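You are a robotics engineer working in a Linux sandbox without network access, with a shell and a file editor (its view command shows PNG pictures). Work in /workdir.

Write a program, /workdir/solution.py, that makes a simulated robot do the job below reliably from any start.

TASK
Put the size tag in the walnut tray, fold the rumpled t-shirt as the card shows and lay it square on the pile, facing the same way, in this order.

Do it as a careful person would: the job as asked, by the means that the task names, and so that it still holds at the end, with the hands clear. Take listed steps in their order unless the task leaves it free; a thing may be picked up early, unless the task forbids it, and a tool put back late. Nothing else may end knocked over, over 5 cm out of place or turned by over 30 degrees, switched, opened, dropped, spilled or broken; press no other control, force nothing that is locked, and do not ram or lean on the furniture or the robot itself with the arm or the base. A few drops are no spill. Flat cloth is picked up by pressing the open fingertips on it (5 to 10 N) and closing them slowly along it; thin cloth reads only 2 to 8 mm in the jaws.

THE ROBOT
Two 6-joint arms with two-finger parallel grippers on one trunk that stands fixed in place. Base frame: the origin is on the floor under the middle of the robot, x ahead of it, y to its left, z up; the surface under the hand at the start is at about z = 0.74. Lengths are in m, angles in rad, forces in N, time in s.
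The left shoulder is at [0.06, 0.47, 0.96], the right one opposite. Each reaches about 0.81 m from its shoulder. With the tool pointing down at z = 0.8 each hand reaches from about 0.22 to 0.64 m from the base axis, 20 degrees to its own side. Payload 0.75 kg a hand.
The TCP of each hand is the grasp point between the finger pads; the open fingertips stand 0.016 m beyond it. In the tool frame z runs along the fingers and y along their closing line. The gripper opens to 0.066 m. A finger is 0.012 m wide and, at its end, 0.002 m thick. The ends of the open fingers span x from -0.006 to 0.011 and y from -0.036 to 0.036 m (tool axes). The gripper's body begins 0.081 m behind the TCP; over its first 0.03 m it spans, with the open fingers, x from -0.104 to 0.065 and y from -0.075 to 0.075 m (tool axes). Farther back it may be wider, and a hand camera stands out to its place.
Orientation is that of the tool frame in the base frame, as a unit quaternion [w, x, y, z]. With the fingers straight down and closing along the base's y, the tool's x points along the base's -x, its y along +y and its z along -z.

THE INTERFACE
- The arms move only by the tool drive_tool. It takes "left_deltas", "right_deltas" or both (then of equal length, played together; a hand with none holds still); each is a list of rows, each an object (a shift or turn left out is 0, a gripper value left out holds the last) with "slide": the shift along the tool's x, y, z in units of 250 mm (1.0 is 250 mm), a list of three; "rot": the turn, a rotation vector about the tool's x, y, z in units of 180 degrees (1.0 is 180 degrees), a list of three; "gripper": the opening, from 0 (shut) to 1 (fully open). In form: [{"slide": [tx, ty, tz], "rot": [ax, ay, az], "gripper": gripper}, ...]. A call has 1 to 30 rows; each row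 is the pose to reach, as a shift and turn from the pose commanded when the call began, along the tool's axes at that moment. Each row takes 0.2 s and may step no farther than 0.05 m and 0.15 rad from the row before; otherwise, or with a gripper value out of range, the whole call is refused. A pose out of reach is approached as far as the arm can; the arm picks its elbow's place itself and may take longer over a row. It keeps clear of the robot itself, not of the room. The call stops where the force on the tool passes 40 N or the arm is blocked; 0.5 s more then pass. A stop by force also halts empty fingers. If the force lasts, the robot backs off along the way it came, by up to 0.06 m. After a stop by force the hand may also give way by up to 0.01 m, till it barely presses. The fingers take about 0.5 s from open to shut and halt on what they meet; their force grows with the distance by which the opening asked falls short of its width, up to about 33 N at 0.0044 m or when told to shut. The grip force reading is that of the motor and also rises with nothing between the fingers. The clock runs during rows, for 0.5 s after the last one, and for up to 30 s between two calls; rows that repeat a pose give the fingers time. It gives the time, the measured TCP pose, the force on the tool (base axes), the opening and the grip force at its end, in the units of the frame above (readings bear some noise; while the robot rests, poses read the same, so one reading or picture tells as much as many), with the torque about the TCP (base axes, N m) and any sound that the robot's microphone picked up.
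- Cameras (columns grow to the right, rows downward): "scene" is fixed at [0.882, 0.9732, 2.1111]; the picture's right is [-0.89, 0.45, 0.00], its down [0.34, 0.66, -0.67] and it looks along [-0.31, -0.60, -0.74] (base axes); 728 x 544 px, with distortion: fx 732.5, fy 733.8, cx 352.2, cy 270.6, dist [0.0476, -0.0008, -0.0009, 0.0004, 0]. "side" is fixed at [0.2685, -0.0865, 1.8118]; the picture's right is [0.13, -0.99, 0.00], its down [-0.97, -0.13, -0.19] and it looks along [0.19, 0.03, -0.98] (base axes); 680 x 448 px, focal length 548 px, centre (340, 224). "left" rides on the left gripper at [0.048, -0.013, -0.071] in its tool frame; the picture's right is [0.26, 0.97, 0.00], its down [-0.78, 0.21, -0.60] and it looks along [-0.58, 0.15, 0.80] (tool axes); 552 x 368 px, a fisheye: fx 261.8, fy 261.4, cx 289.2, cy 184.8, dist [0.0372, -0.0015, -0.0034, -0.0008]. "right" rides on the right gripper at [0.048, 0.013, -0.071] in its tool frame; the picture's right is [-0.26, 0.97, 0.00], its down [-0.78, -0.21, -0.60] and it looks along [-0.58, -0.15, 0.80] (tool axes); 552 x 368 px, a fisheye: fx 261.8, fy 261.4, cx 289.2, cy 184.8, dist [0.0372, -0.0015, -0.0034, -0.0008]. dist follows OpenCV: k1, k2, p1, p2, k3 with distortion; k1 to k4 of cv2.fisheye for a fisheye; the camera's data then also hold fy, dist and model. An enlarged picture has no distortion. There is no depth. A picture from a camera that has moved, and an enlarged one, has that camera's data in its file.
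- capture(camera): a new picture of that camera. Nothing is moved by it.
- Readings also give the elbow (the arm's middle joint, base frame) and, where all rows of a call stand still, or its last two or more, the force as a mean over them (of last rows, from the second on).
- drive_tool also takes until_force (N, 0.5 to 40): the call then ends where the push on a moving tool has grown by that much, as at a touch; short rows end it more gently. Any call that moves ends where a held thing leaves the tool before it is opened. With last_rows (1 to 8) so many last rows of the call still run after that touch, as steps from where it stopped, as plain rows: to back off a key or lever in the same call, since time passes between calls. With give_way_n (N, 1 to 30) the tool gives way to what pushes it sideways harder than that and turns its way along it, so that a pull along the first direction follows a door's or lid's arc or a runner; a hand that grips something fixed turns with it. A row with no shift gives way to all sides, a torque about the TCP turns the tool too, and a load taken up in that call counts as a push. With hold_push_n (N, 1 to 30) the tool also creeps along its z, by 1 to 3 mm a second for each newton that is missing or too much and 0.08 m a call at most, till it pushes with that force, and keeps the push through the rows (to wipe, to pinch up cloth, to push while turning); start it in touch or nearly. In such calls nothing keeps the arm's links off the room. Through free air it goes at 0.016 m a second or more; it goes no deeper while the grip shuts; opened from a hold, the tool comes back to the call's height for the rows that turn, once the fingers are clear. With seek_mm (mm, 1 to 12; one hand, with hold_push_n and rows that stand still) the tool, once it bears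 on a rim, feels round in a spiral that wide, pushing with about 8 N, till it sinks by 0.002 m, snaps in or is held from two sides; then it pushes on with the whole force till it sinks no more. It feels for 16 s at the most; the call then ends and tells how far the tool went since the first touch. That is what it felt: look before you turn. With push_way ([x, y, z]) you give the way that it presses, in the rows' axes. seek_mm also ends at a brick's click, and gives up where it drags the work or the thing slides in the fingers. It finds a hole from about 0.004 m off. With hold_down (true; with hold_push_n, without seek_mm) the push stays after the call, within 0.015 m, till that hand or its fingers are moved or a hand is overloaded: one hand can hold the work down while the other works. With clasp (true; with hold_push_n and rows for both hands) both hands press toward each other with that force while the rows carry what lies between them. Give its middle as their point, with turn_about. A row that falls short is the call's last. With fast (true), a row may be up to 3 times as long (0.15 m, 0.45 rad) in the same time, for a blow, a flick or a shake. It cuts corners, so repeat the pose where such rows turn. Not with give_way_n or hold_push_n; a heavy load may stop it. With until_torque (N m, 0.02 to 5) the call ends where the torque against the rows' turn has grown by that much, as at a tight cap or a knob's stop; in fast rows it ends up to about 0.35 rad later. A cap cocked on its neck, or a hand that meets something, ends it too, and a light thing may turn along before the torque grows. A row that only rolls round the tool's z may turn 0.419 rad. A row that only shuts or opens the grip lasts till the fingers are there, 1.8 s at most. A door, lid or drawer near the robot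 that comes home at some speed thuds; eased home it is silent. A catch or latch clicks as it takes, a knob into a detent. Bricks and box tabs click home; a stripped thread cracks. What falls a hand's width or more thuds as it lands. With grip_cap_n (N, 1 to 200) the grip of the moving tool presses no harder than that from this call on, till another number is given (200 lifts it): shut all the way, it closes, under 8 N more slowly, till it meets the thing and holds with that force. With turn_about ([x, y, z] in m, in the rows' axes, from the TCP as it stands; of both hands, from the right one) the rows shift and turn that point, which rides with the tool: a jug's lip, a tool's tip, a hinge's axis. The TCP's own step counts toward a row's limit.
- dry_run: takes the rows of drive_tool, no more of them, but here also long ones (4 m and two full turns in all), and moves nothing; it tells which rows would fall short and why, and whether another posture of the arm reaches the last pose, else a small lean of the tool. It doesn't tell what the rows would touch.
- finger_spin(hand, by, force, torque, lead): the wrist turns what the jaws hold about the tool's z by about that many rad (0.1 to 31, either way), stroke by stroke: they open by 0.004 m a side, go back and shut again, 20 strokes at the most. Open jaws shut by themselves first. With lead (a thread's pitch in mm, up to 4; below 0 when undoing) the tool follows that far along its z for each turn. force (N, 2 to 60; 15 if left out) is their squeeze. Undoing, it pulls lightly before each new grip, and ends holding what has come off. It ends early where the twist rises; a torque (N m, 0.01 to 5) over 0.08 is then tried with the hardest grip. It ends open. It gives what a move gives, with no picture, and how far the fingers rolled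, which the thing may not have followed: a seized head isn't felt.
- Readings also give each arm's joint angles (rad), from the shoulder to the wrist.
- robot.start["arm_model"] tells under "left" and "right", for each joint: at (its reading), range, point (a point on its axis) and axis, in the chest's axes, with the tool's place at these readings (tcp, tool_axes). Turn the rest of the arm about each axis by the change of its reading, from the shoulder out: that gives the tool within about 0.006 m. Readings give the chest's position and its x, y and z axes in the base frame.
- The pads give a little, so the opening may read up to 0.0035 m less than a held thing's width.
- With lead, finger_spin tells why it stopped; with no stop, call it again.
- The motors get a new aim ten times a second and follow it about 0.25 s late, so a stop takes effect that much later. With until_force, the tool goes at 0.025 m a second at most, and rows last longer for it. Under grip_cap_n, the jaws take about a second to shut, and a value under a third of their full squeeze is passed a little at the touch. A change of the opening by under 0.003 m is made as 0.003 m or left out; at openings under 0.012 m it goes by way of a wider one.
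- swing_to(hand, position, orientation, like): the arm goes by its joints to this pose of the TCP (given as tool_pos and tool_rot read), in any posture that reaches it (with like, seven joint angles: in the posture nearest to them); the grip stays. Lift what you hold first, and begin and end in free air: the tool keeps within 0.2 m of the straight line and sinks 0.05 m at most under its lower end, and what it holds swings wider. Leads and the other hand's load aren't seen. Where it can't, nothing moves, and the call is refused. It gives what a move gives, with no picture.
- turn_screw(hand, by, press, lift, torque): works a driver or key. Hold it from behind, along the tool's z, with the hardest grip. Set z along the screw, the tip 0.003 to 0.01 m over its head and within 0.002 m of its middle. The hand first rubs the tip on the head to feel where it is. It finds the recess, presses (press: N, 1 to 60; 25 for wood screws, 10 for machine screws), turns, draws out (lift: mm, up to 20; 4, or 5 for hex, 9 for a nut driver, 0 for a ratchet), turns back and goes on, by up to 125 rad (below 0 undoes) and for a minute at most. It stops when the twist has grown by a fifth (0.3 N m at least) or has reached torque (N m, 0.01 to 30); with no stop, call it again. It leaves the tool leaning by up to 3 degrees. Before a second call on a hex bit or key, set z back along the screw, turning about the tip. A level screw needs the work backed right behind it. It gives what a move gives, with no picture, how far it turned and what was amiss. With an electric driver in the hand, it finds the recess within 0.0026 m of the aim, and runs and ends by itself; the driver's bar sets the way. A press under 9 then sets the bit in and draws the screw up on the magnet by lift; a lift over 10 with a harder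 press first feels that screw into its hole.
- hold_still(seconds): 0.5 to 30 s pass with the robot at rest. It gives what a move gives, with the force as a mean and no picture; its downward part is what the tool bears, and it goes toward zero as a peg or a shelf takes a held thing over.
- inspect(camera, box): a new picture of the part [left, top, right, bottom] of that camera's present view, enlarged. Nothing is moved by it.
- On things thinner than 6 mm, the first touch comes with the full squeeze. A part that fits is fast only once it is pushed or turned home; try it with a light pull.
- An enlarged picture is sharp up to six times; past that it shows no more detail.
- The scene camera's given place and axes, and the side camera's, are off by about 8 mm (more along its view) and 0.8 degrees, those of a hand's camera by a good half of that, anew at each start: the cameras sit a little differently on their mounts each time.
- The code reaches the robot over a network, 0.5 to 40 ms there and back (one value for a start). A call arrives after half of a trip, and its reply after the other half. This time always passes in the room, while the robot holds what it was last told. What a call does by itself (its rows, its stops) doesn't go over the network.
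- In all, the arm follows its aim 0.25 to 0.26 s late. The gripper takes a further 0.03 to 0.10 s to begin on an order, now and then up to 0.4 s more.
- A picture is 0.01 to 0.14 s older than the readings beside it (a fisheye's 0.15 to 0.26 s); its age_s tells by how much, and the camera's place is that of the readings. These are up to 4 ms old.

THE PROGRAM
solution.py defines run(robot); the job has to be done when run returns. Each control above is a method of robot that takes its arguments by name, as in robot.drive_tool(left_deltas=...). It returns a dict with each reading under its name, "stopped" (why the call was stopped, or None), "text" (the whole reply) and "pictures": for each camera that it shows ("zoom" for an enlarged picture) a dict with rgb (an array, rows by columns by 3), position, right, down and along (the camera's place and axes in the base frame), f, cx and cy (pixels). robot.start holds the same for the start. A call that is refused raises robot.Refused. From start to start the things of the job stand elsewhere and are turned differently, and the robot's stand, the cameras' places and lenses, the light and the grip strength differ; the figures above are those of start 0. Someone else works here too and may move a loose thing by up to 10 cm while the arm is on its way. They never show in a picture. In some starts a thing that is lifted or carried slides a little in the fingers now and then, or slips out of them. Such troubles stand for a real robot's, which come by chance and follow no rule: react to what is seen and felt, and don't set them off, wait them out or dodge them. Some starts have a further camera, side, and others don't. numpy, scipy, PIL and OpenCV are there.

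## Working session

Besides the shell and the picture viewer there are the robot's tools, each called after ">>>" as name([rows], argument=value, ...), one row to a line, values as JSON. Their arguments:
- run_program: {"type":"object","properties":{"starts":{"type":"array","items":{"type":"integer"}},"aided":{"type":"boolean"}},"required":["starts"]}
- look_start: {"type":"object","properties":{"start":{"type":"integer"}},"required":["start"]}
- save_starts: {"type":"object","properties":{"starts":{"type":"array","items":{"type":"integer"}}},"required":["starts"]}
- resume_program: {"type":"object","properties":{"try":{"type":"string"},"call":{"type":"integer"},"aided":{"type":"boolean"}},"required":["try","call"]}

Start 0 reads:
clock: 0.0
left_tool_pos: [0.2714, 0.0995, 1.057]
left_tool_rot: [-0.004, 0.002, 1.0, 0.006]
left_force: [-0.6, 0.4, 0.5]
left_ft_torque: [-0.05, 0.01, -0.01]
left_opening: 0.0661
left_finger_force: 0.0
left_joint angles: [1.052, 0.243, 0.0, 1.26, 0.002, 1.653, 1.047]
left_elbow: [0.1239, 0.3571, 1.2369]
right_tool_pos: [0.3821, -0.1647, 0.9758]
right_tool_rot: [-0.007, -0.003, 1.0, -0.004]
right_force: [-0.3, -0.2, 0.3]
right_ft_torque: [0.0, 0.0, -0.01]
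right_opening: 0.0661
right_finger_force: 0.1
right_joint angles: [0.757, 0.319, 0.0, 1.421, 0.003, 1.417, 0.75]
right_elbow: [0.1701, -0.366, 1.2259]
chest position: [-0.0001, -0.0001, 0.96]
chest axes: [[1.0, 0.0004, 0.0], [-0.0004, 1.0, 0.0], [0.0, 0.0, 1.0]]
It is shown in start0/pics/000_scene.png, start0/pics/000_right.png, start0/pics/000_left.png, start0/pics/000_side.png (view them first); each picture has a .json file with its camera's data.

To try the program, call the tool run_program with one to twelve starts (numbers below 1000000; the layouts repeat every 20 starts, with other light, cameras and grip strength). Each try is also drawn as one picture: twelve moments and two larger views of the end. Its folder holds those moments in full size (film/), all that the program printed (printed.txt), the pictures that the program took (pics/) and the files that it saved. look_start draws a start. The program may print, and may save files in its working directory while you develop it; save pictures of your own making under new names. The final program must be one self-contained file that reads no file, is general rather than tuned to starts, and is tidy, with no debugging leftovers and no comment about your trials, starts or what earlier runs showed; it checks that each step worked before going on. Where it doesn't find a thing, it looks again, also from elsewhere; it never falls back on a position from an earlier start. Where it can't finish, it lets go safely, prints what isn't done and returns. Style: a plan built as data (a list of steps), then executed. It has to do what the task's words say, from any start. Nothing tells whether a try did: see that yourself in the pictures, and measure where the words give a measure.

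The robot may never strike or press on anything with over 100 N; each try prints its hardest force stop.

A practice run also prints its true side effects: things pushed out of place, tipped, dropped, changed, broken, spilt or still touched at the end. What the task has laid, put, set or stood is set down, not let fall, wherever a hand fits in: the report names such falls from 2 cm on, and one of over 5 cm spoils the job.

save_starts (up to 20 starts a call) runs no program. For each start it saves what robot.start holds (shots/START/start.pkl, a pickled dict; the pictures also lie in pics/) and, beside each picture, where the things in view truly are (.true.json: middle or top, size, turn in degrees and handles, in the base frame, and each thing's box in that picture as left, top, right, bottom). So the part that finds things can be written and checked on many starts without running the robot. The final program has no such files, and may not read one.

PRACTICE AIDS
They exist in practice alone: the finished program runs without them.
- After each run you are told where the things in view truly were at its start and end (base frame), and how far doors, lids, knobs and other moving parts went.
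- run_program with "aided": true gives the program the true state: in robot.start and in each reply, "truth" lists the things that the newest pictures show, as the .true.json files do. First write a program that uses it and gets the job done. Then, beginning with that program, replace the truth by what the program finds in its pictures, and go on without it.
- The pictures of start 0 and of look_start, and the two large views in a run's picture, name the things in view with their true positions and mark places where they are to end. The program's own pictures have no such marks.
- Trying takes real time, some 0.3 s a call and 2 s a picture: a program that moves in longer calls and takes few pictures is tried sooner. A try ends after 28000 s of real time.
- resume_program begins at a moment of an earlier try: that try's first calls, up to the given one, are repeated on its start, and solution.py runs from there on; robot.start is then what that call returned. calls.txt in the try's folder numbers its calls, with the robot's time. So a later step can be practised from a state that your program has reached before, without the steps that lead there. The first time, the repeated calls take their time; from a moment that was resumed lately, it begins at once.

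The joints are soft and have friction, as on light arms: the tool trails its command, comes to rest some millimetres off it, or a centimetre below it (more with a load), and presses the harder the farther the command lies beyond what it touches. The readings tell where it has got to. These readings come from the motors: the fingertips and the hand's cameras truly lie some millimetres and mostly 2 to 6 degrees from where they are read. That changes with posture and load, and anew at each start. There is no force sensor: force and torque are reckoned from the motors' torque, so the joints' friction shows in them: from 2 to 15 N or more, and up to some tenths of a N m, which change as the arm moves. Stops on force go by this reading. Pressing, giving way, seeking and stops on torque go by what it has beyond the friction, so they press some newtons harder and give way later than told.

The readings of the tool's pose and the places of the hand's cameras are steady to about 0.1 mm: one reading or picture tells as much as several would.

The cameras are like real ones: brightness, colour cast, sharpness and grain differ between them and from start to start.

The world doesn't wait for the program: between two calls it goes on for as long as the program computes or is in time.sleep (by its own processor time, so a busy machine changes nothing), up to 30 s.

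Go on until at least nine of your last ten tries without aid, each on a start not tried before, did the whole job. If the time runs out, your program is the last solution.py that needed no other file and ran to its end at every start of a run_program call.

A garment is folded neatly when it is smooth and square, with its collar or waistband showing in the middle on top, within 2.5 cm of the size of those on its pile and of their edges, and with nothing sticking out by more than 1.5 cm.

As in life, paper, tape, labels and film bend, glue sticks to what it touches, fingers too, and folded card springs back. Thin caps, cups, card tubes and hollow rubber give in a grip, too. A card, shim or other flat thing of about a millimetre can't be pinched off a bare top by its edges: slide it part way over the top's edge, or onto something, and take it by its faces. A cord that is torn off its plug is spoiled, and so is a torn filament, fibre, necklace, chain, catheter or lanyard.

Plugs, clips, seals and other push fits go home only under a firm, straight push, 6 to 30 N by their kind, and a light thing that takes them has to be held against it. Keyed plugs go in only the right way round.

```bash
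cd /workdir; ls -laR . | head -50; nproc; free -g; python3 -c "import cv2,scipy,numpy;print(cv2.__version__,scipy.__version__,numpy.__version__)"; pip list 2>/dev/null
```

```text
.:
total 16
drwxr-xr-x  4 agent agent 4096 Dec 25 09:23 .
drwxr-xr-x 22 root  root  4096 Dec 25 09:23 ..
drwxr-xr-x  2 agent agent 4096 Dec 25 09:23 pics
drwxr-xr-x  3 agent agent 4096 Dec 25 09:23 start0

./pics:
total 8
drwxr-xr-x 2 agent agent 4096 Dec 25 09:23 .
drwxr-xr-x 4 agent agent 4096 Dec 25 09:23 ..

./start0:
total 12
drwxr-xr-x 3 agent agent 4096 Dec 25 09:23 .
drwxr-xr-x 4 agent agent 4096 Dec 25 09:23 ..
drwxr-xr-x 2 agent agent 4096 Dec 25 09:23 pics

./start0/pics:
total 1576
drwxr-xr-x 2 agent agent   4096 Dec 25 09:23 .
drwxr-xr-x 3 agent agent   4096 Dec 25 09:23 ..
-rw-r--r-- 1 agent agent    275 Jan  1  1970 000_left.json
-rw-r--r-- 1 agent agent 254627 Jan  1  1970 000_left.png
-rw-r--r-- 1 agent agent    279 Jan  1  1970 000_right.json
-rw-r--r-- 1 agent agent 261712 Jan  1  1970 000_right.png
-rw-r--r-- 1 agent agent    275 Jan  1  1970 000_scene.json
-rw-r--r-- 1 agent agent 611328 Jan  1  1970 000_scene.png
-rw-r--r-- 1 agent agent    198 Jan  1  1970 000_side.json
-rw-r--r-- 1 agent agent 454224 Jan  1  1970 000_side.png
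2
               total        used        free      shared  buff/cache   available
Mem:               3           0           3           0           0           3
Swap:              0           0           0
4.12.0 1.16.1 2.3.5
```

View /workdir/start0/pics/000_scene.png

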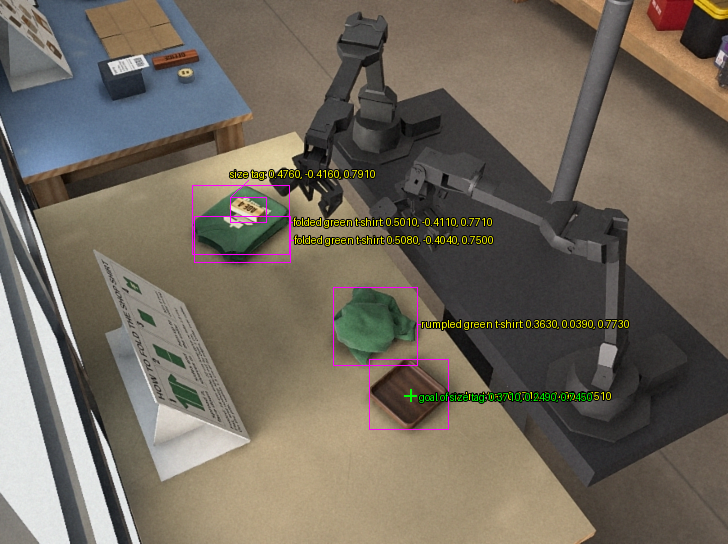

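View /workdir/start0/pics/000_side.png

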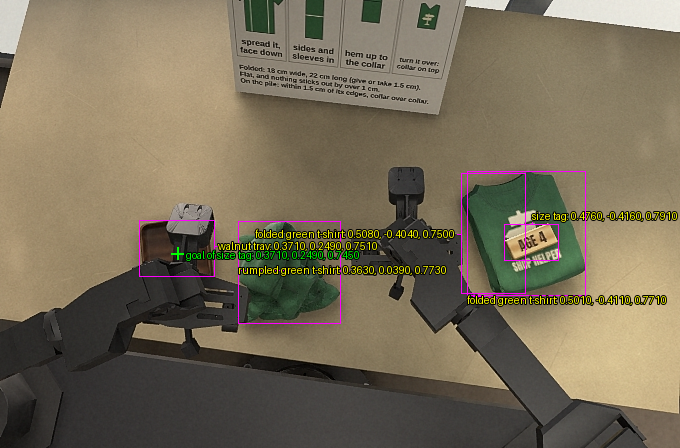

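View /workdir/start0/pics/000_left.png

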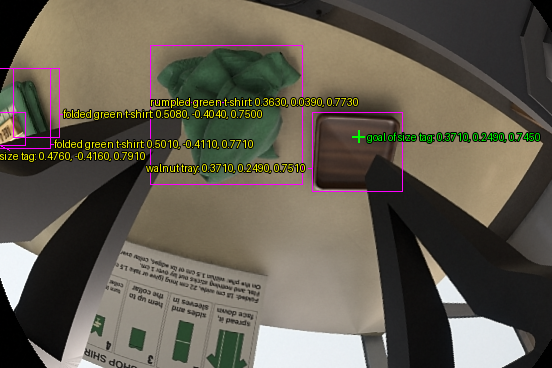

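View /workdir/start0/pics/000_right.png

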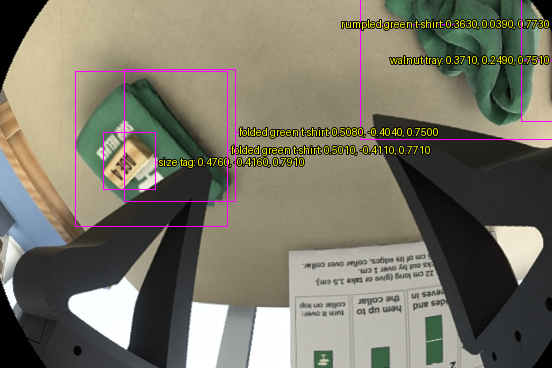

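>>> save_starts(starts=[0,1,2,3,4,5,6,7,8,9,10,11,12,13,14,15,16,17,18,19])

```text
shots/0: start.pkl, pics/000_scene.true.json, pics/000_right.true.json, pics/000_left.true.json, pics/000_side.true.json
shots/1: start.pkl, pics/000_scene.true.json, pics/000_right.true.json, pics/000_left.true.json, pics/000_side.true.json
shots/2: start.pkl, pics/000_scene.true.json, pics/000_right.true.json, pics/000_left.true.json, pics/000_side.true.json
shots/3: start.pkl, pics/000_scene.true.json, pics/000_right.true.json, pics/000_left.true.json, pics/000_side.true.json
shots/4: start.pkl, pics/000_scene.true.json, pics/000_right.true.json, pics/000_left.true.json, pics/000_side.true.json
shots/5: start.pkl, pics/000_scene.true.json, pics/000_right.true.json, pics/000_left.true.json, pics/000_side.true.json
shots/6: start.pkl, pics/000_scene.true.json, pics/000_right.true.json, pics/000_left.true.json, pics/000_side.true.json
shots/7: start.pkl, pics/000_scene.true.json, pics/000_right.true.json, pics/000_left.true.json, pics/000_side.true.json
shots/8: start.pkl, pics/000_scene.true.json, pics/000_right.true.json, pics/000_left.true.json, pics/000_side.true.json
shots/9: start.pkl, pics/000_scene.true.json, pics/000_right.true.json, pics/000_left.true.json, pics/000_side.true.json
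shots/10: start.pkl, pics/000_scene.true.json, pics/000_right.true.json, pics/000_left.true.json, pics/000_side.true.json
shots/11: start.pkl, pics/000_scene.true.json, pics/000_right.true.json, pics/000_left.true.json, pics/000_side.true.json
shots/12: start.pkl, pics/000_scene.true.json, pics/000_right.true.json, pics/000_left.true.json, pics/000_side.true.json
shots/13: start.pkl, pics/000_scene.true.json, pics/000_right.true.json, pics/000_left.true.json, pics/000_side.true.json
shots/14: start.pkl, pics/000_scene.true.json, pics/000_right.true.json, pics/000_left.true.json, pics/000_side.true.json
shots/15: start.pkl, pics/000_scene.true.json, pics/000_right.true.json, pics/000_left.true.json, pics/000_side.true.json
shots/16: start.pkl, pics/000_scene.true.json, pics/000_right.true.json, pics/000_left.true.json, pics/000_side.true.json
shots/17: start.pkl, pics/000_scene.true.json, pics/000_right.true.json, pics/000_left.true.json, pics/000_side.true.json
shots/18: start.pkl, pics/000_scene.true.json, pics/000_right.true.json, pics/000_left.true.json, pics/000_side.true.json
shots/19: start.pkl, pics/000_scene.true.json, pics/000_right.true.json, pics/000_left.true.json, pics/000_side.true.json
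```

```bash
cd /workdir; cat start0/pics/*.json; ls shots shots/0 shots/0/pics
```

```text
{"position": [0.2238, 0.0865, 1.1282], "right": [-0.2535, 0.9673, 0.011], "down": [0.7806, 0.1978, 0.5929], "along": [0.5714, 0.1588, -0.8052], "f": 261.8, "cx": 289.2, "cy": 184.8, "fy": 261.4, "dist": [0.0372, -0.0015, -0.0034, -0.0008], "model": "fisheye", "age_s": 0.193}{"position": [0.3357, -0.1516, 1.0469], "right": [0.2512, 0.9678, -0.0136], "down": [0.7848, -0.1954, 0.5882], "along": [0.5666, -0.1585, -0.8087], "f": 261.8, "cx": 289.2, "cy": 184.8, "fy": 261.4, "dist": [0.0372, -0.0015, -0.0034, -0.0008], "model": "fisheye", "age_s": 0.225}{"position": [0.882, 0.9732, 2.1111], "right": [-0.891, 0.4541, 0.0], "down": [0.3353, 0.6579, -0.6744], "along": [-0.3062, -0.6008, -0.7384], "f": 732.5, "cx": 352.2, "cy": 270.6, "fy": 733.8, "dist": [0.0476, -0.0008, -0.0009, 0.0004, 0], "model": "radial", "age_s": 0.033}{"position": [0.2685, -0.0865, 1.8118], "right": [0.1345, -0.9909, 0.0], "down": [-0.9733, -0.1321, -0.1879], "along": [0.1862, 0.0253, -0.9822], "f": 548.3, "cx": 340.0, "cy": 224.0, "age_s": 0.05}shots:
0
1
10
11
12
13
14
15
16
17
18
19
2
3
4
5
6
7
8
9

shots/0:
pics
start.pkl

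shots/0/pics:
000_left.json
000_left.png
000_left.true.json
000_right.json
000_right.png
000_right.true.json
000_scene.json
000_scene.png
000_scene.true.json
000_side.json
000_side.png
000_side.true.json
```

```bash
cd /workdir; cat shots/0/pics/000_scene.true.json; echo; python3 -c "
import pickle,json
d=pickle.load(open('shots/0/start.pkl','rb'))
for k,v in d.items():
    if k=='pictures':
        for c,p in v.items(): print(c,{a:b for a,b in p.items() if a!='rgb'})
    else: print(k,v)
"
python3 -c "
import json
for s in range(20):
    print(s)
    for t in json.load(open(f'shots/{s}/pics/000_scene.true.json')):
        print('   ',t)
"
```

```text
{"time_s": 0.0, "things": [{"name": "size tag", "centre": [0.476, -0.416, 0.791], "size": [0.09, 0.04, 0.018], "yaw": -61.0, "tilt": 0, "foot_top_z": [0.782, 0.8], "box": [230, 197, 266, 222]}, {"name": "walnut tray", "top": [0.371, 0.249, 0.745], "size": [0.114, 0.114], "yaw": -74.0}, {"name": "rumpled green t-shirt", "centre": [0.363, 0.039, 0.773], "corners": [[0.259, 0.096, 0.751], [0.336, -0.075, 0.752], [0.444, 0.029, 0.81], [0.415, 0.139, 0.745]], "top_z": 0.843, "own_corners": [[0.317, -0.043, 0.742], [0.282, 0.13, 0.745], [0.353, 0.107, 0.741], [0.368, 0.018, 0.741]], "lies_open": 0.18, "neck": [0.375, 0.106, 0.742], "box": [333, 287, 417, 365]}, {"name": "folded green t-shirt", "centre": [0.501, -0.411, 0.771], "size": [0.189, 0.229, 0.021], "yaw": -66.0, "tilt": 0, "foot_top_z": [0.761, 0.782], "box": [192, 185, 289, 254]}, {"name": "folded green t-shirt", "centre": [0.508, -0.404, 0.75], "size": [0.189, 0.229, 0.021], "yaw": -68.0, "tilt": 0, "foot_top_z": [0.738, 0.762], "box": [194, 216, 290, 262]}, {"name": "walnut tray", "centre": [0.371, 0.249, 0.751], "size": [0.13, 0.13, 0.022], "yaw": -74.0, "tilt": 0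, "foot_top_z": [0.74, 0.762], "box": [369, 359, 448, 429]}]}
stopped None
text clock: 0.0
left_tool_pos: [0.2714, 0.0995, 1.057]
left_tool_rot: [-0.004, 0.002, 1.0, 0.006]
left_force: [-0.6, 0.4, 0.5]
left_ft_torque: [-0.05, 0.01, -0.01]
left_opening: 0.0661
left_finger_force: 0.0
left_joint angles: [1.052, 0.243, 0.0, 1.26, 0.002, 1.653, 1.047]
left_elbow: [0.1239, 0.3571, 1.2369]
right_tool_pos: [0.3821, -0.1647, 0.9758]
right_tool_rot: [-0.007, -0.003, 1.0, -0.004]
right_force: [-0.3, -0.2, 0.3]
right_ft_torque: [0.0, 0.0, -0.01]
right_opening: 0.0661
right_finger_force: 0.1
right_joint angles: [0.757, 0.319, 0.0, 1.421, 0.003, 1.417, 0.75]
right_elbow: [0.1701, -0.366, 1.2259]
chest position: [-0.0001, -0.0001, 0.96]
chest axes: [[1.0, 0.0004, 0.0], [-0.0004, 1.0, 0.0], [0.0, 0.0, 1.0]]
clock 0.0
left_tool_pos [0.2714, 0.0995, 1.057]
left_tool_rot [-0.004, 0.002, 1.0, 0.006]
left_force [-0.6, 0.4, 0.5]
left_ft_torque [-0.05, 0.01, -0.01]
left_opening 0.0661
left_finger_force 0.0
left_joint angles [1.052, 0.243, 0.0, 1.26, 0.002, 1.653, 1.047]
left_elbow [0.1239, 0.3571, 1.2369]
right_tool_pos [0.3821, -0.1647, 0.9758]
right_tool_rot [-0.007, -0.003, 1.0, -0.004]
right_force [-0.3, -0.2, 0.3]
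right_ft_torque [0.0, 0.0, -0.01]
right_opening 0.0661
right_finger_force 0.1
right_joint angles [0.757, 0.319, 0.0, 1.421, 0.003, 1.417, 0.75]
right_elbow [0.1701, -0.366, 1.2259]
chest position [-0.0001, -0.0001, 0.96]
chest axes [[1.0, 0.0004, 0.0], [-0.0004, 1.0, 0.0], [0.0, 0.0, 1.0]]
scene {'position': array([0.882 , 0.9732, 2.1111]), 'right': array([-0.891 ,  0.4541,  0.    ]), 'down': array([ 0.3353,  0.6579, -0.6744]), 'along': array([-0.3062, -0.6008, -0.7384]), 'f': 732.5, 'cx': 352.2, 'cy': 270.6, 'fy': 733.8, 'dist': array([ 0.0476, -0.0008, -0.0009,  0.0004,  0.    ]), 'model': 'radial', 'age_s': 0.033}
right {'position': array([ 0.3357, -0.1516,  1.0469]), 'right': array([ 0.2512,  0.9678, -0.0136]), 'down': array([ 0.7848, -0.1954,  0.5882]), 'along': array([ 0.5666, -0.1585, -0.8087]), 'f': 261.8, 'cx': 289.2, 'cy': 184.8, 'fy': 261.4, 'dist': array([ 0.0372, -0.0015, -0.0034, -0.0008]), 'model': 'fisheye', 'age_s': 0.225}
left {'position': array([0.2238, 0.0865, 1.1282]), 'right': array([-0.2535,  0.9673,  0.011 ]), 'down': array([0.7806, 0.1978, 0.5929]), 'along': array([ 0.5714,  0.1588, -0.8052]), 'f': 261.8, 'cx': 289.2, 'cy': 184.8, 'fy': 261.4, 'dist': array([ 0.0372, -0.0015, -0.0034, -0.0008]), 'model': 'fisheye', 'age_s': 0.193}
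side {'position': array([ 0.2685, -0.0865,  1.8118]), 'right': array([ 0.1345, -0.9909,  0.    ]), 'down': array([-0.9733, -0.1321, -0.1879]), 'along': array([ 0.1862,  0.0253, -0.9822]), 'f': 548.3, 'cx': 340.0, 'cy': 224.0, 'age_s': 0.05}
arm_model {'left': {'at': [1.05208, 0.2433, 0.0, 1.26065, 0.00157, 1.65213, 1.04807], 'range': [[-3.05433, 3.05433], [-1.81514, 1.22173], [0.0, 0.0], [0.03491, 3.10669], [-3.05433, 3.05433], [-1.8326, 2.19911], [-3.05433, 3.05433]], 'point': [[0.06, 0.47, -0.0481], [0.06, 0.47, 0.0], [0.06, 0.47, 0.0], [0.1245, 0.357, 0.2768], [0.2234, 0.1837, 0.2901], [0.2729, 0.0971, 0.2968], [0.272, 0.0983, 0.1921]], 'axis': [[0.0, 0.0, -1.0], [0.8685, 0.4958, 0.0], [0.0, 0.0, 0.0], [0.8685, 0.4958, 0.0], [-0.4947, 0.8665, -0.0667], [0.8685, 0.4957, -0.0016], [0.0086, -0.0119, 0.9999]], 'slides': [False, False, False, False, False, False, False], 'tcp': [0.2712, 0.0995, 0.0971], 'tool_axes': [[-1.0, 0.0033, 0.0079], [0.0034, 0.9999, 0.0119], [-0.0078, 0.0119, -0.9999]]}, 'right': {'at': [0.75712, 0.31974, 0.0, 1.42035, 0.00419, 1.41773, 0.75136], 'range': [[-3.05433, 3.05433], [-1.81514, 1.22173], [0.0, 0.0], [0.03491, 3.10669], [-3.05433, 3.05433], [-1.8326, 2.19911], [-3.05433, 3.05433]], 'point': [[0.06, -0.47, -0.048], [0.06, -0.47, 0.0], [0.06, -0.47, 0.0], [0.1696, -0.3664, 0.2661], [0.3129, -0.231, 0.2324], [0.3846, -0.1633, 0.2155], [0.3831, -0.1642, 0.1108]], 'axis': [[0.0, 0.0, 1.0], [-0.6868, 0.7269, 0.0], [0.0, 0.0, 0.0], [-0.6868, 0.7269, 0.0], [0.7165, 0.677, -0.1685], [-0.6863, 0.7273, 0.004], [-0.0146, -0.0082, -0.9999]], 'slides': [False, False, False, False, False, False, False], 'tcp': [0.3817, -0.165, 0.0158], 'tool_axes': [[-0.9999, -0.0042, 0.0139], [-0.0043, 1.0, -0.0082], [-0.0138, -0.0082, -0.9999]]}}
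0
    time_s
    things
1
    time_s
    things
2
    time_s
    things
3
    time_s
    things
4
    time_s
    things
5
    time_s
    things
6
    time_s
    things
7
    time_s
    things
8
    time_s
    things
9
    time_s
    things
10
    time_s
    things
11
    time_s
    things
12
    time_s
    things
13
    time_s
    things
14
    time_s
    things
15
    time_s
    things
16
    time_s
    things
17
    time_s
    things
18
    time_s
    things
19
    time_s
    things
```

```bash
cd /workdir; mkdir -p v; python3 -c "
from PIL import Image
for cam in ['scene','side']:
  for part in range(2):
    ims=[Image.open(f'shots/{s}/pics/000_{cam}.png') for s in range(part*10,part*10+10)]
    print([i.size for i in ims])
    W,H=ims[0].size
    w,h=W*2//3,H*2//3
    M=Image.new('RGB',(w*4,h*3))
    for i,im in enumerate(ims): M.paste(im.resize((w,h)),((i%4)*w,(i//4)*h))
    M.save(f'v/{cam}{part}.png')
"
```

```text
[(728, 544), (728, 544), (728, 544), (728, 544), (728, 544), (728, 544), (728, 544), (728, 544), (728, 544), (728, 544)]
[(728, 544), (728, 544), (728, 544), (728, 544), (728, 544), (728, 544), (728, 544), (728, 544), (728, 544), (728, 544)]
[(680, 448), (680, 448), (680, 448), (680, 448), (680, 448), (680, 448), (680, 448), (680, 448), (680, 448), (680, 448)]
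[(680, 448), (680, 448), (680, 448), (680, 448), (680, 448), (680, 448), (680, 448), (680, 448), (680, 448), (680, 448)]
```

View /workdir/v/scene0.png

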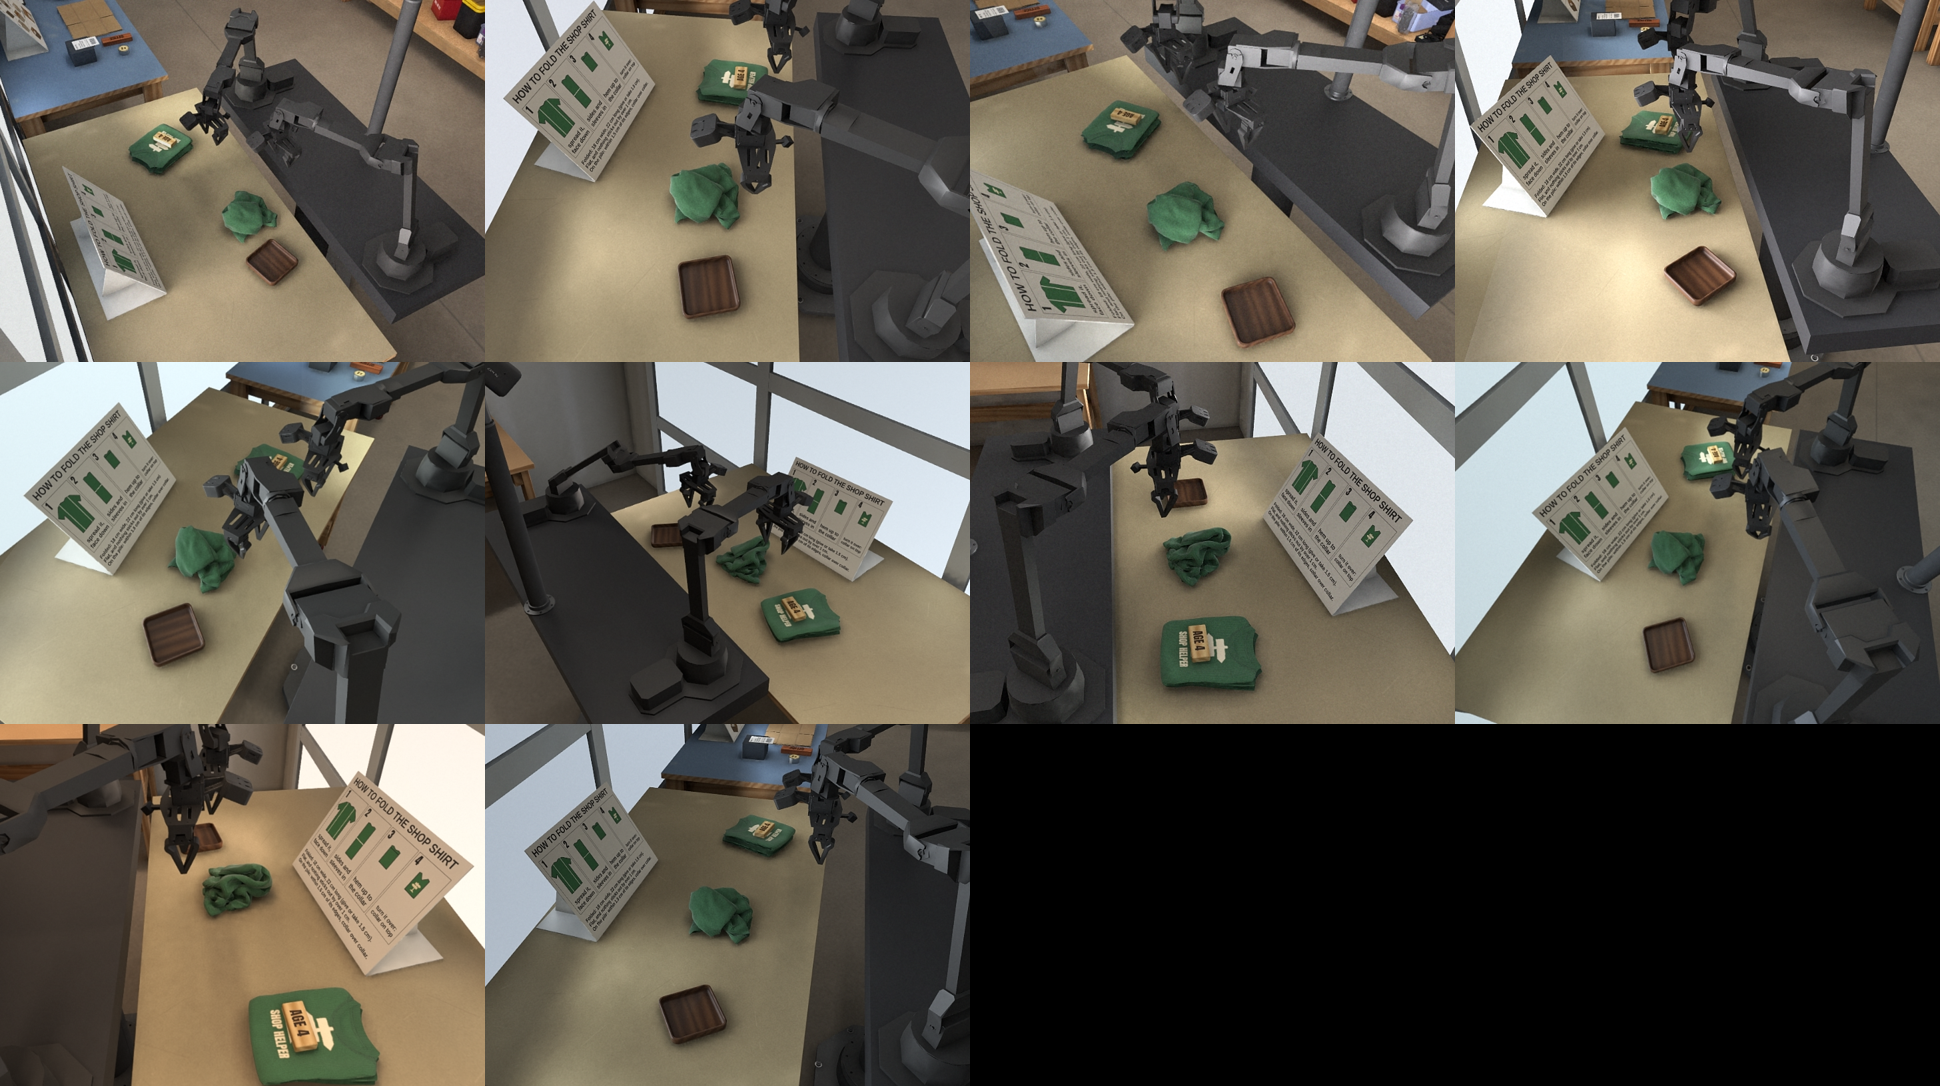

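View /workdir/v/side0.png

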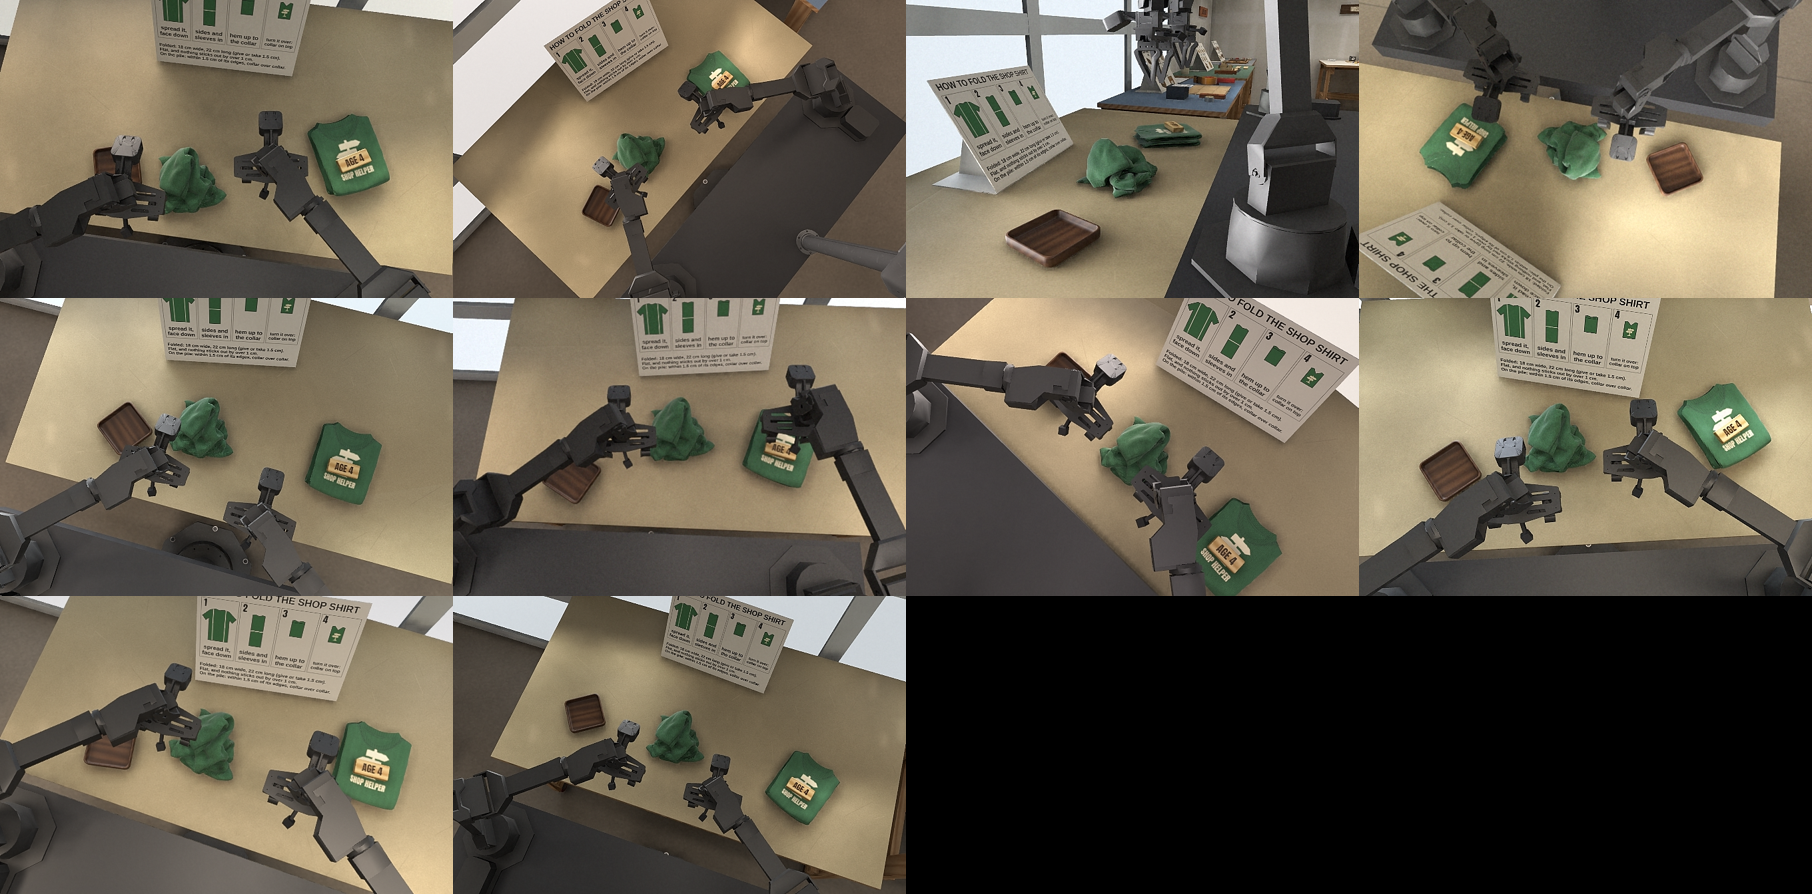

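View /workdir/v/side1.png

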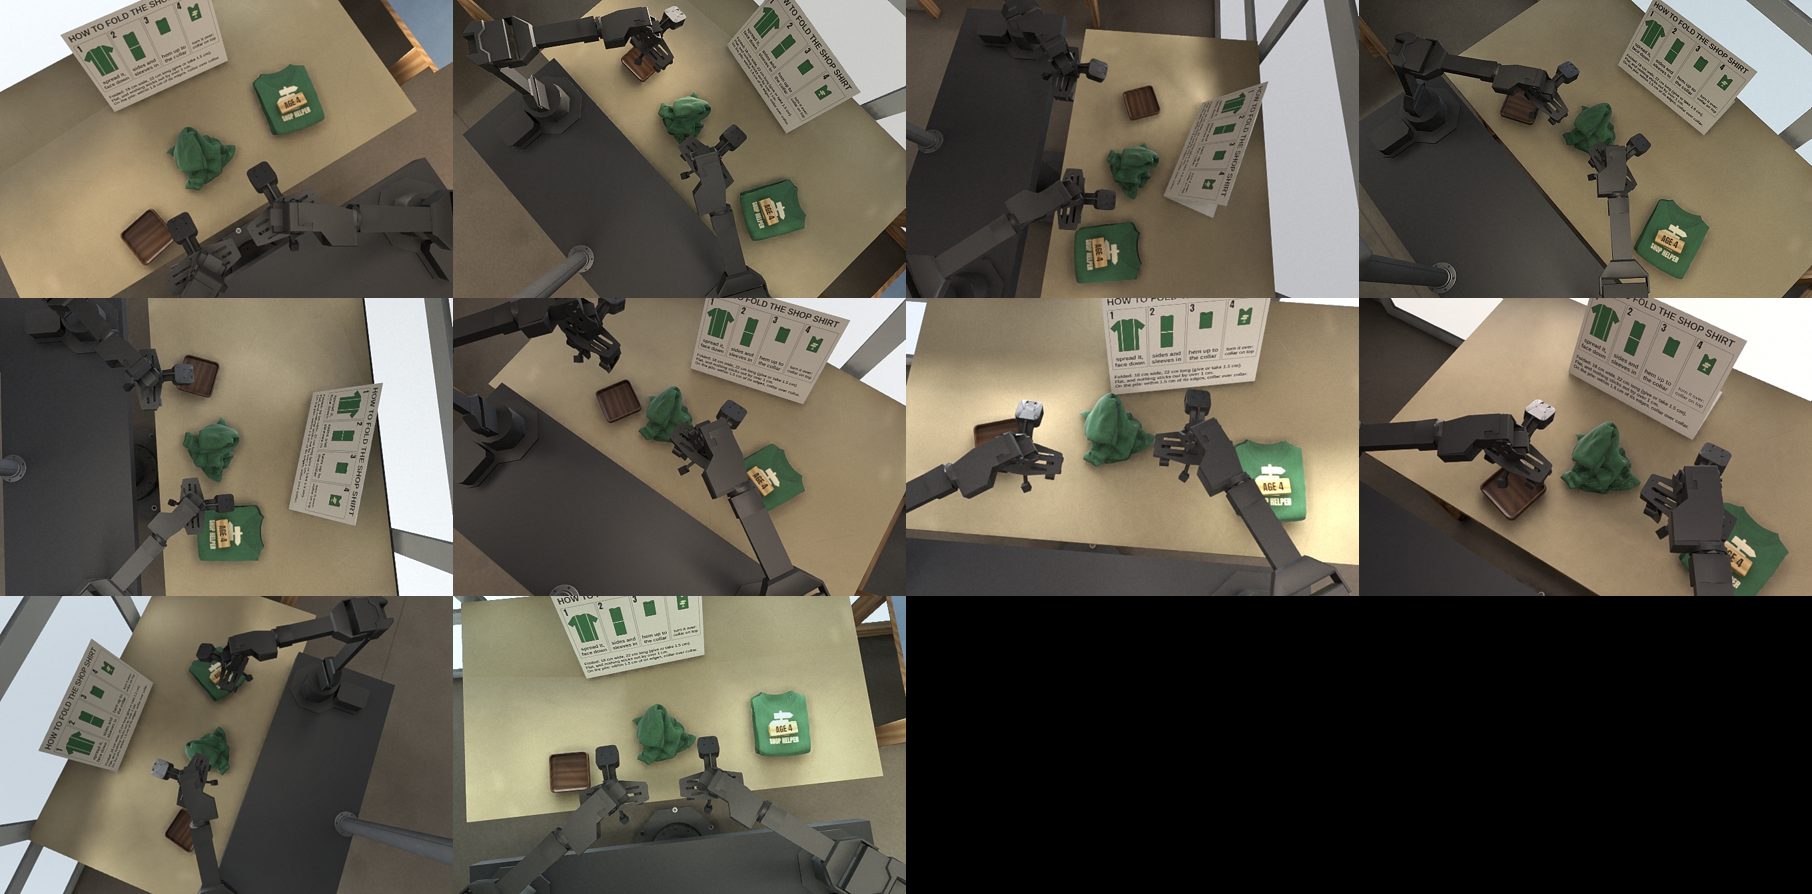

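```bash
cd /workdir; python3 -c "
import json,pickle
for s in range(20):
    d=pickle.load(open(f'shots/{s}/start.pkl','rb'))
    print(s,d['chest position'],d['chest axes'][0],d['pictures']['side']['position'],d['pictures']['scene']['position'],d['pictures']['side']['f'])
    for t in json.load(open(f'shots/{s}/pics/000_scene.true.json'))['things']:
        if 'top' in t: continue
        print('   ',t['name'],t['centre'],t.get('size'),t.get('yaw'),t.get('foot_top_z'),t.get('lies_open'),t.get('top_z'))
"
```

```text
0 [-0.0001, -0.0001, 0.96] [1.0, 0.0004, 0.0] [ 0.2685 -0.0865  1.8118] [0.882  0.9732 2.1111] 548.3
    size tag [0.476, -0.416, 0.791] [0.09, 0.04, 0.018] -61.0 [0.782, 0.8] None None
    rumpled green t-shirt [0.363, 0.039, 0.773] None None None 0.18 0.843
    folded green t-shirt [0.501, -0.411, 0.771] [0.189, 0.229, 0.021] -66.0 [0.761, 0.782] None None
    folded green t-shirt [0.508, -0.404, 0.75] [0.189, 0.229, 0.021] -68.0 [0.738, 0.762] None None
    walnut tray [0.371, 0.249, 0.751] [0.13, 0.13, 0.022] -74.0 [0.74, 0.762] None None
1 [-0.0, -0.0001, 0.9601] [1.0, 0.0, 0.0] [0.22   0.2277 2.1605] [0.4143 0.6961 1.6022] 529.7
    size tag [0.428, -0.279, 0.791] [0.09, 0.04, 0.018] -91.0 [0.782, 0.8] None None
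    rumpled green t-shirt [0.498, 0.158, 0.773] None None None 0.18 0.843
    walnut tray [0.458, 0.407, 0.751] [0.13, 0.13, 0.022] -74.0 [0.74, 0.762] None None
    folded green t-shirt [0.452, -0.287, 0.771] [0.189, 0.229, 0.021] -95.0 [0.761, 0.782] None None
    folded green t-shirt [0.462, -0.289, 0.75] [0.189, 0.229, 0.021] -98.0 [0.738, 0.762] None None
2 [0.0002, -0.0001, 0.96] [1.0, 0.0, 0.0] [0.0975 0.8957 1.1073] [0.7341 0.6279 1.5798] 539.0
    size tag [0.398, -0.316, 0.791] [0.09, 0.04, 0.018] -54.0 [0.782, 0.8] None None
    rumpled green t-shirt [0.441, 0.088, 0.773] None None None 0.18 0.843
    folded green t-shirt [0.421, -0.307, 0.771] [0.189, 0.229, 0.021] -59.0 [0.761, 0.782] None None
    folded green t-shirt [0.427, -0.302, 0.75] [0.189, 0.229, 0.021] -61.0 [0.738, 0.762] None None
    walnut tray [0.437, 0.401, 0.751] [0.13, 0.13, 0.022] -106.0 [0.74, 0.762] None None
3 [-0.0001, -0.0, 0.96] [1.0, 0.0, 0.0] [0.6859 0.168  1.808 ] [0.4812 1.1272 1.6441] 557.1
    size tag [0.389, -0.249, 0.791] [0.09, 0.04, 0.018] -108.0 [0.782, 0.8] None None
    rumpled green t-shirt [0.364, 0.058, 0.773] None None None 0.18 0.843
    walnut tray [0.353, 0.361, 0.751] [0.13, 0.13, 0.022] -57.0 [0.74, 0.762] None None
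    folded green t-shirt [0.409, -0.263, 0.771] [0.189, 0.229, 0.021] -113.0 [0.761, 0.782] None None
    folded green t-shirt [0.419, -0.259, 0.75] [0.189, 0.229, 0.021] -115.0 [0.738, 0.762] None None
    folding card [0.748, -0.122, 0.873] [0.42, 0.193, 0.265] -111.0 [0.74, 1.005] None None
4 [0.0, 0.0002, 0.9602] [1.0, 0.0004, 0.0] [ 0.3662 -0.0367  1.8241] [0.1894 0.5545 1.5771] 524.5
    size tag [0.543, -0.336, 0.791] [0.09, 0.04, 0.018] -91.0 [0.782, 0.8] None None
    rumpled green t-shirt [0.561, 0.097, 0.773] None None None 0.19 0.843
    walnut tray [0.498, 0.335, 0.751] [0.13, 0.13, 0.022] -127.0 [0.74, 0.762] None None
    folded green t-shirt [0.568, -0.344, 0.771] [0.189, 0.229, 0.021] -95.0 [0.761, 0.782] None None
    folded green t-shirt [0.577, -0.346, 0.75] [0.189, 0.229, 0.021] -98.0 [0.738, 0.762] None None
5 [0.0001, -0.0003, 0.9602] [1.0, 0.0, 0.0] [ 0.1284 -0.1328  1.7644] [-0.3863 -1.1784  1.8668] 529.2
    size tag [0.429, -0.423, 0.791] [0.09, 0.04, 0.018] -105.0 [0.782, 0.8] None None
    rumpled green t-shirt [0.489, -0.126, 0.773] None None None 0.18 0.843
    folded green t-shirt [0.45, -0.436, 0.771] [0.189, 0.229, 0.021] -109.0 [0.761, 0.782] None None
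    walnut tray [0.339, 0.183, 0.751] [0.13, 0.13, 0.022] -120.0 [0.74, 0.762] None None
    folded green t-shirt [0.46, -0.434, 0.75] [0.189, 0.229, 0.021] -112.0 [0.738, 0.762] None None
6 [-0.0, 0.0001, 0.9599] [1.0, 0.0, 0.0] [ 0.2481 -0.1462  1.8217] [ 0.276  -1.0326  1.6859] 607.8
    size tag [0.363, -0.355, 0.791] [0.09, 0.04, 0.018] -92.0 [0.782, 0.8] None None
    rumpled green t-shirt [0.414, -0.03, 0.773] None None None 0.19 0.843
    walnut tray [0.411, 0.28, 0.751] [0.13, 0.13, 0.022] -89.0 [0.74, 0.762] None None
    folded green t-shirt [0.387, -0.363, 0.771] [0.189, 0.229, 0.021] -96.0 [0.761, 0.782] None None
    folded green t-shirt [0.397, -0.366, 0.75] [0.189, 0.229, 0.021] -99.0 [0.738, 0.762] None None
7 [-0.0, -0.0001, 0.96] [1.0, 0.0, 0.0] [1.7860e-01 1.6000e-03 1.8402e+00] [0.2737 0.5833 1.6499] 597.8
    size tag [0.484, -0.407, 0.791] [0.09, 0.04, 0.018] -59.0 [0.782, 0.8] None None
    rumpled green t-shirt [0.49, 0.068, 0.773] None None None 0.18 0.843
    folded green t-shirt [0.509, -0.4, 0.771] [0.189, 0.229, 0.021] -63.0 [0.761, 0.782] None None
    folded green t-shirt [0.515, -0.396, 0.75] [0.189, 0.229, 0.021] -66.0 [0.738, 0.762] None None
    walnut tray [0.416, 0.365, 0.751] [0.13, 0.13, 0.022] -57.0 [0.74, 0.762] None None
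8 [-0.0001, 0.0002, 0.96] [1.0, 0.0, 0.0] [ 0.2077 -0.0482  1.8141] [ 0.3503 -0.7322  1.4398] 577.1
    size tag [0.501, -0.35, 0.791] [0.09, 0.04, 0.018] -86.0 [0.782, 0.8] None None
    rumpled green t-shirt [0.443, 0.085, 0.773] None None None 0.18 0.843
    walnut tray [0.351, 0.353, 0.751] [0.13, 0.13, 0.022] -79.0 [0.74, 0.762] None None
    folded green t-shirt [0.525, -0.356, 0.771] [0.189, 0.229, 0.021] -91.0 [0.761, 0.782] None None
    folded green t-shirt [0.536, -0.354, 0.75] [0.189, 0.229, 0.021] -94.0 [0.738, 0.762] None None
    folding card [0.743, 0.002, 0.873] [0.42, 0.193, 0.265] -81.0 [0.74, 1.005] None None
9 [-0.0001, 0.0, 0.96] [1.0, 0.0, 0.0] [ 0.1032 -0.1029  2.1409] [0.3302 1.0888 1.64  ] 615.4
    size tag [0.524, -0.396, 0.791] [0.09, 0.04, 0.018] -105.0 [0.782, 0.8] None None
    rumpled green t-shirt [0.578, 0.055, 0.773] None None None 0.18 0.843
    folded green t-shirt [0.546, -0.409, 0.771] [0.189, 0.229, 0.021] -110.0 [0.761, 0.782] None None
    folded green t-shirt [0.555, -0.406, 0.75] [0.189, 0.229, 0.021] -113.0 [0.738, 0.762] None None
10 [-0.0001, -0.0001, 0.9599] [1.0, 0.0004, 0.0] [ 0.3597 -0.0262  1.8235] [0.3466 0.622  1.5123] 500.0
    size tag [0.53, -0.365, 0.791] [0.09, 0.04, 0.018] -96.0 [0.782, 0.8] None None
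    rumpled green t-shirt [0.545, -0.029, 0.773] None None None 0.18 0.843
    walnut tray [0.401, 0.24, 0.751] [0.13, 0.13, 0.022] -79.0 [0.74, 0.762] None None
11 [-0.0, -0.0003, 0.9601] [1.0, 0.0, 0.0] [ 0.2123 -0.0322  1.8252] [0.2983 0.7859 1.4638] 429.4
    size tag [0.372, -0.328, 0.791] [0.09, 0.04, 0.018] -113.0 [0.782, 0.8] None None
    rumpled green t-shirt [0.397, 0.12, 0.773] None None None 0.18 0.843
    walnut tray [0.424, 0.411, 0.751] [0.13, 0.13, 0.022] -88.0 [0.74, 0.762] None None
    folded green t-shirt [0.391, -0.344, 0.771] [0.189, 0.229, 0.021] -117.0 [0.761, 0.782] None None
    folded green t-shirt [0.4, -0.34, 0.75] [0.189, 0.229, 0.021] -120.0 [0.738, 0.762] None None
12 [-0.0003, 0.0, 0.9601] [1.0, 0.0, 0.0] [ 0.5369 -0.2579  1.7412] [-0.3971 -0.4745  1.6073] 403.0
    size tag [0.434, -0.321, 0.791] [0.09, 0.04, 0.018] -75.0 [0.782, 0.8] None None
    rumpled green t-shirt [0.53, -0.016, 0.773] None None None 0.19 0.843
    folded green t-shirt [0.459, -0.321, 0.771] [0.189, 0.229, 0.021] -80.0 [0.761, 0.782] None None
    folded green t-shirt [0.47, -0.309, 0.75] [0.189, 0.229, 0.021] -82.0 [0.738, 0.762] None None
    walnut tray [0.531, 0.261, 0.751] [0.13, 0.13, 0.022] -69.0 [0.74, 0.762] None None
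13 [0.0, 0.0001, 0.96] [1.0, 0.0, 0.0] [ 0.0681 -0.3037  2.1197] [-0.0155  0.8753  1.7462] 615.4
    size tag [0.394, -0.37, 0.791] [0.09, 0.04, 0.018] -67.0 [0.782, 0.8] None None
    rumpled green t-shirt [0.482, 0.085, 0.773] None None None 0.18 0.843
    folded green t-shirt [0.419, -0.367, 0.771] [0.189, 0.229, 0.021] -72.0 [0.761, 0.782] None None
    walnut tray [0.341, 0.335, 0.751] [0.13, 0.13, 0.022] -58.0 [0.74, 0.762] None None
    folded green t-shirt [0.428, -0.357, 0.75] [0.189, 0.229, 0.021] -74.0 [0.738, 0.762] None None
14 [0.0001, -0.0001, 0.9598] [1.0, 0.0004, 0.0] [ 0.4895 -0.1193  2.1763] [0.2958 0.7774 1.9141] 615.4
    size tag [0.461, -0.266, 0.791] [0.09, 0.04, 0.018] -88.0 [0.782, 0.8] None None
    rumpled green t-shirt [0.458, 0.023, 0.773] None None None 0.18 0.843
    folded green t-shirt [0.485, -0.272, 0.771] [0.189, 0.229, 0.021] -93.0 [0.761, 0.782] None None
    folded green t-shirt [0.495, -0.272, 0.75] [0.189, 0.229, 0.021] -96.0 [0.738, 0.762] None None
    walnut tray [0.414, 0.284, 0.751] [0.13, 0.13, 0.022] -110.0 [0.74, 0.762] None None
15 [0.0001, -0.0, 0.96] [1.0, 0.0004, 0.0] [ 0.1107 -0.163   1.7403] [ 0.3485 -0.7259  1.4068] 461.9
    size tag [0.39, -0.269, 0.791] [0.09, 0.04, 0.018] -110.0 [0.782, 0.8] None None
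    rumpled green t-shirt [0.42, 0.097, 0.773] None None None 0.19 0.843
    walnut tray [0.365, 0.281, 0.751] [0.13, 0.13, 0.022] -120.0 [0.74, 0.762] None None
    folded green t-shirt [0.41, -0.284, 0.771] [0.189, 0.229, 0.021] -115.0 [0.761, 0.782] None None
    folded green t-shirt [0.419, -0.28, 0.75] [0.189, 0.229, 0.021] -118.0 [0.738, 0.762] None None
16 [0.0001, 0.0, 0.9598] [1.0, 0.0, 0.0] [ 0.1648 -0.181   1.8535] [-0.0398 -1.1955  1.5607] 615.4
    size tag [0.379, -0.529, 0.791] [0.09, 0.04, 0.018] -82.0 [0.782, 0.8] None None
    rumpled green t-shirt [0.516, -0.103, 0.773] None None None 0.18 0.843
    walnut tray [0.451, 0.214, 0.751] [0.13, 0.13, 0.022] -74.0 [0.74, 0.762] None None
    folded green t-shirt [0.404, -0.533, 0.771] [0.189, 0.229, 0.021] -87.0 [0.761, 0.782] None None
    folded green t-shirt [0.415, -0.527, 0.75] [0.189, 0.229, 0.021] -89.0 [0.738, 0.762] None None
    folding card [0.756, -0.273, 0.873] [0.42, 0.193, 0.265] -80.0 [0.74, 1.005] None None
17 [0.0001, -0.0, 0.9599] [1.0, 0.0, 0.0] [ 0.1392 -0.2681  1.7627] [-0.3789 -0.8461  2.18  ] 615.4
    size tag [0.47, -0.451, 0.791] [0.09, 0.04, 0.018] -99.0 [0.782, 0.8] None None
    rumpled green t-shirt [0.552, -0.068, 0.773] None None None 0.19 0.843
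    walnut tray [0.367, 0.094, 0.751] [0.13, 0.13, 0.022] -105.0 [0.74, 0.762] None None
    folded green t-shirt [0.493, -0.462, 0.771] [0.189, 0.229, 0.021] -103.0 [0.761, 0.782] None None
    folded green t-shirt [0.502, -0.463, 0.75] [0.189, 0.229, 0.021] -106.0 [0.738, 0.762] None None
18 [0.0001, 0.0001, 0.9599] [1.0, 0.0, 0.0] [0.2512 0.0595 1.799 ] [ 0.029  -0.5085  1.6044] 370.6
    size tag [0.459, -0.404, 0.791] [0.09, 0.04, 0.018] -115.0 [0.782, 0.8] None None
    rumpled green t-shirt [0.386, -0.077, 0.773] None None None 0.18 0.843
    folded green t-shirt [0.477, -0.421, 0.771] [0.189, 0.229, 0.021] -120.0 [0.761, 0.782] None None
    folded green t-shirt [0.486, -0.418, 0.75] [0.189, 0.229, 0.021] -123.0 [0.738, 0.762] None None
    walnut tray [0.346, 0.251, 0.751] [0.13, 0.13, 0.022] -102.0 [0.74, 0.762] None None
19 [-0.0001, 0.0001, 0.96] [1.0, 0.0, 0.0] [ 0.3458 -0.04    1.8264] [-0.3595 -1.5288  2.2375] 482.3
    size tag [0.489, -0.399, 0.791] [0.09, 0.04, 0.018] -88.0 [0.782, 0.8] None None
    rumpled green t-shirt [0.527, -0.002, 0.773] None None None 0.18 0.843
    walnut tray [0.429, 0.316, 0.751] [0.13, 0.13, 0.022] -91.0 [0.74, 0.762] None None
    folded green t-shirt [0.514, -0.405, 0.771] [0.189, 0.229, 0.021] -92.0 [0.761, 0.782] None None
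    folded green t-shirt [0.524, -0.404, 0.75] [0.189, 0.229, 0.021] -95.0 [0.738, 0.762] None None
```

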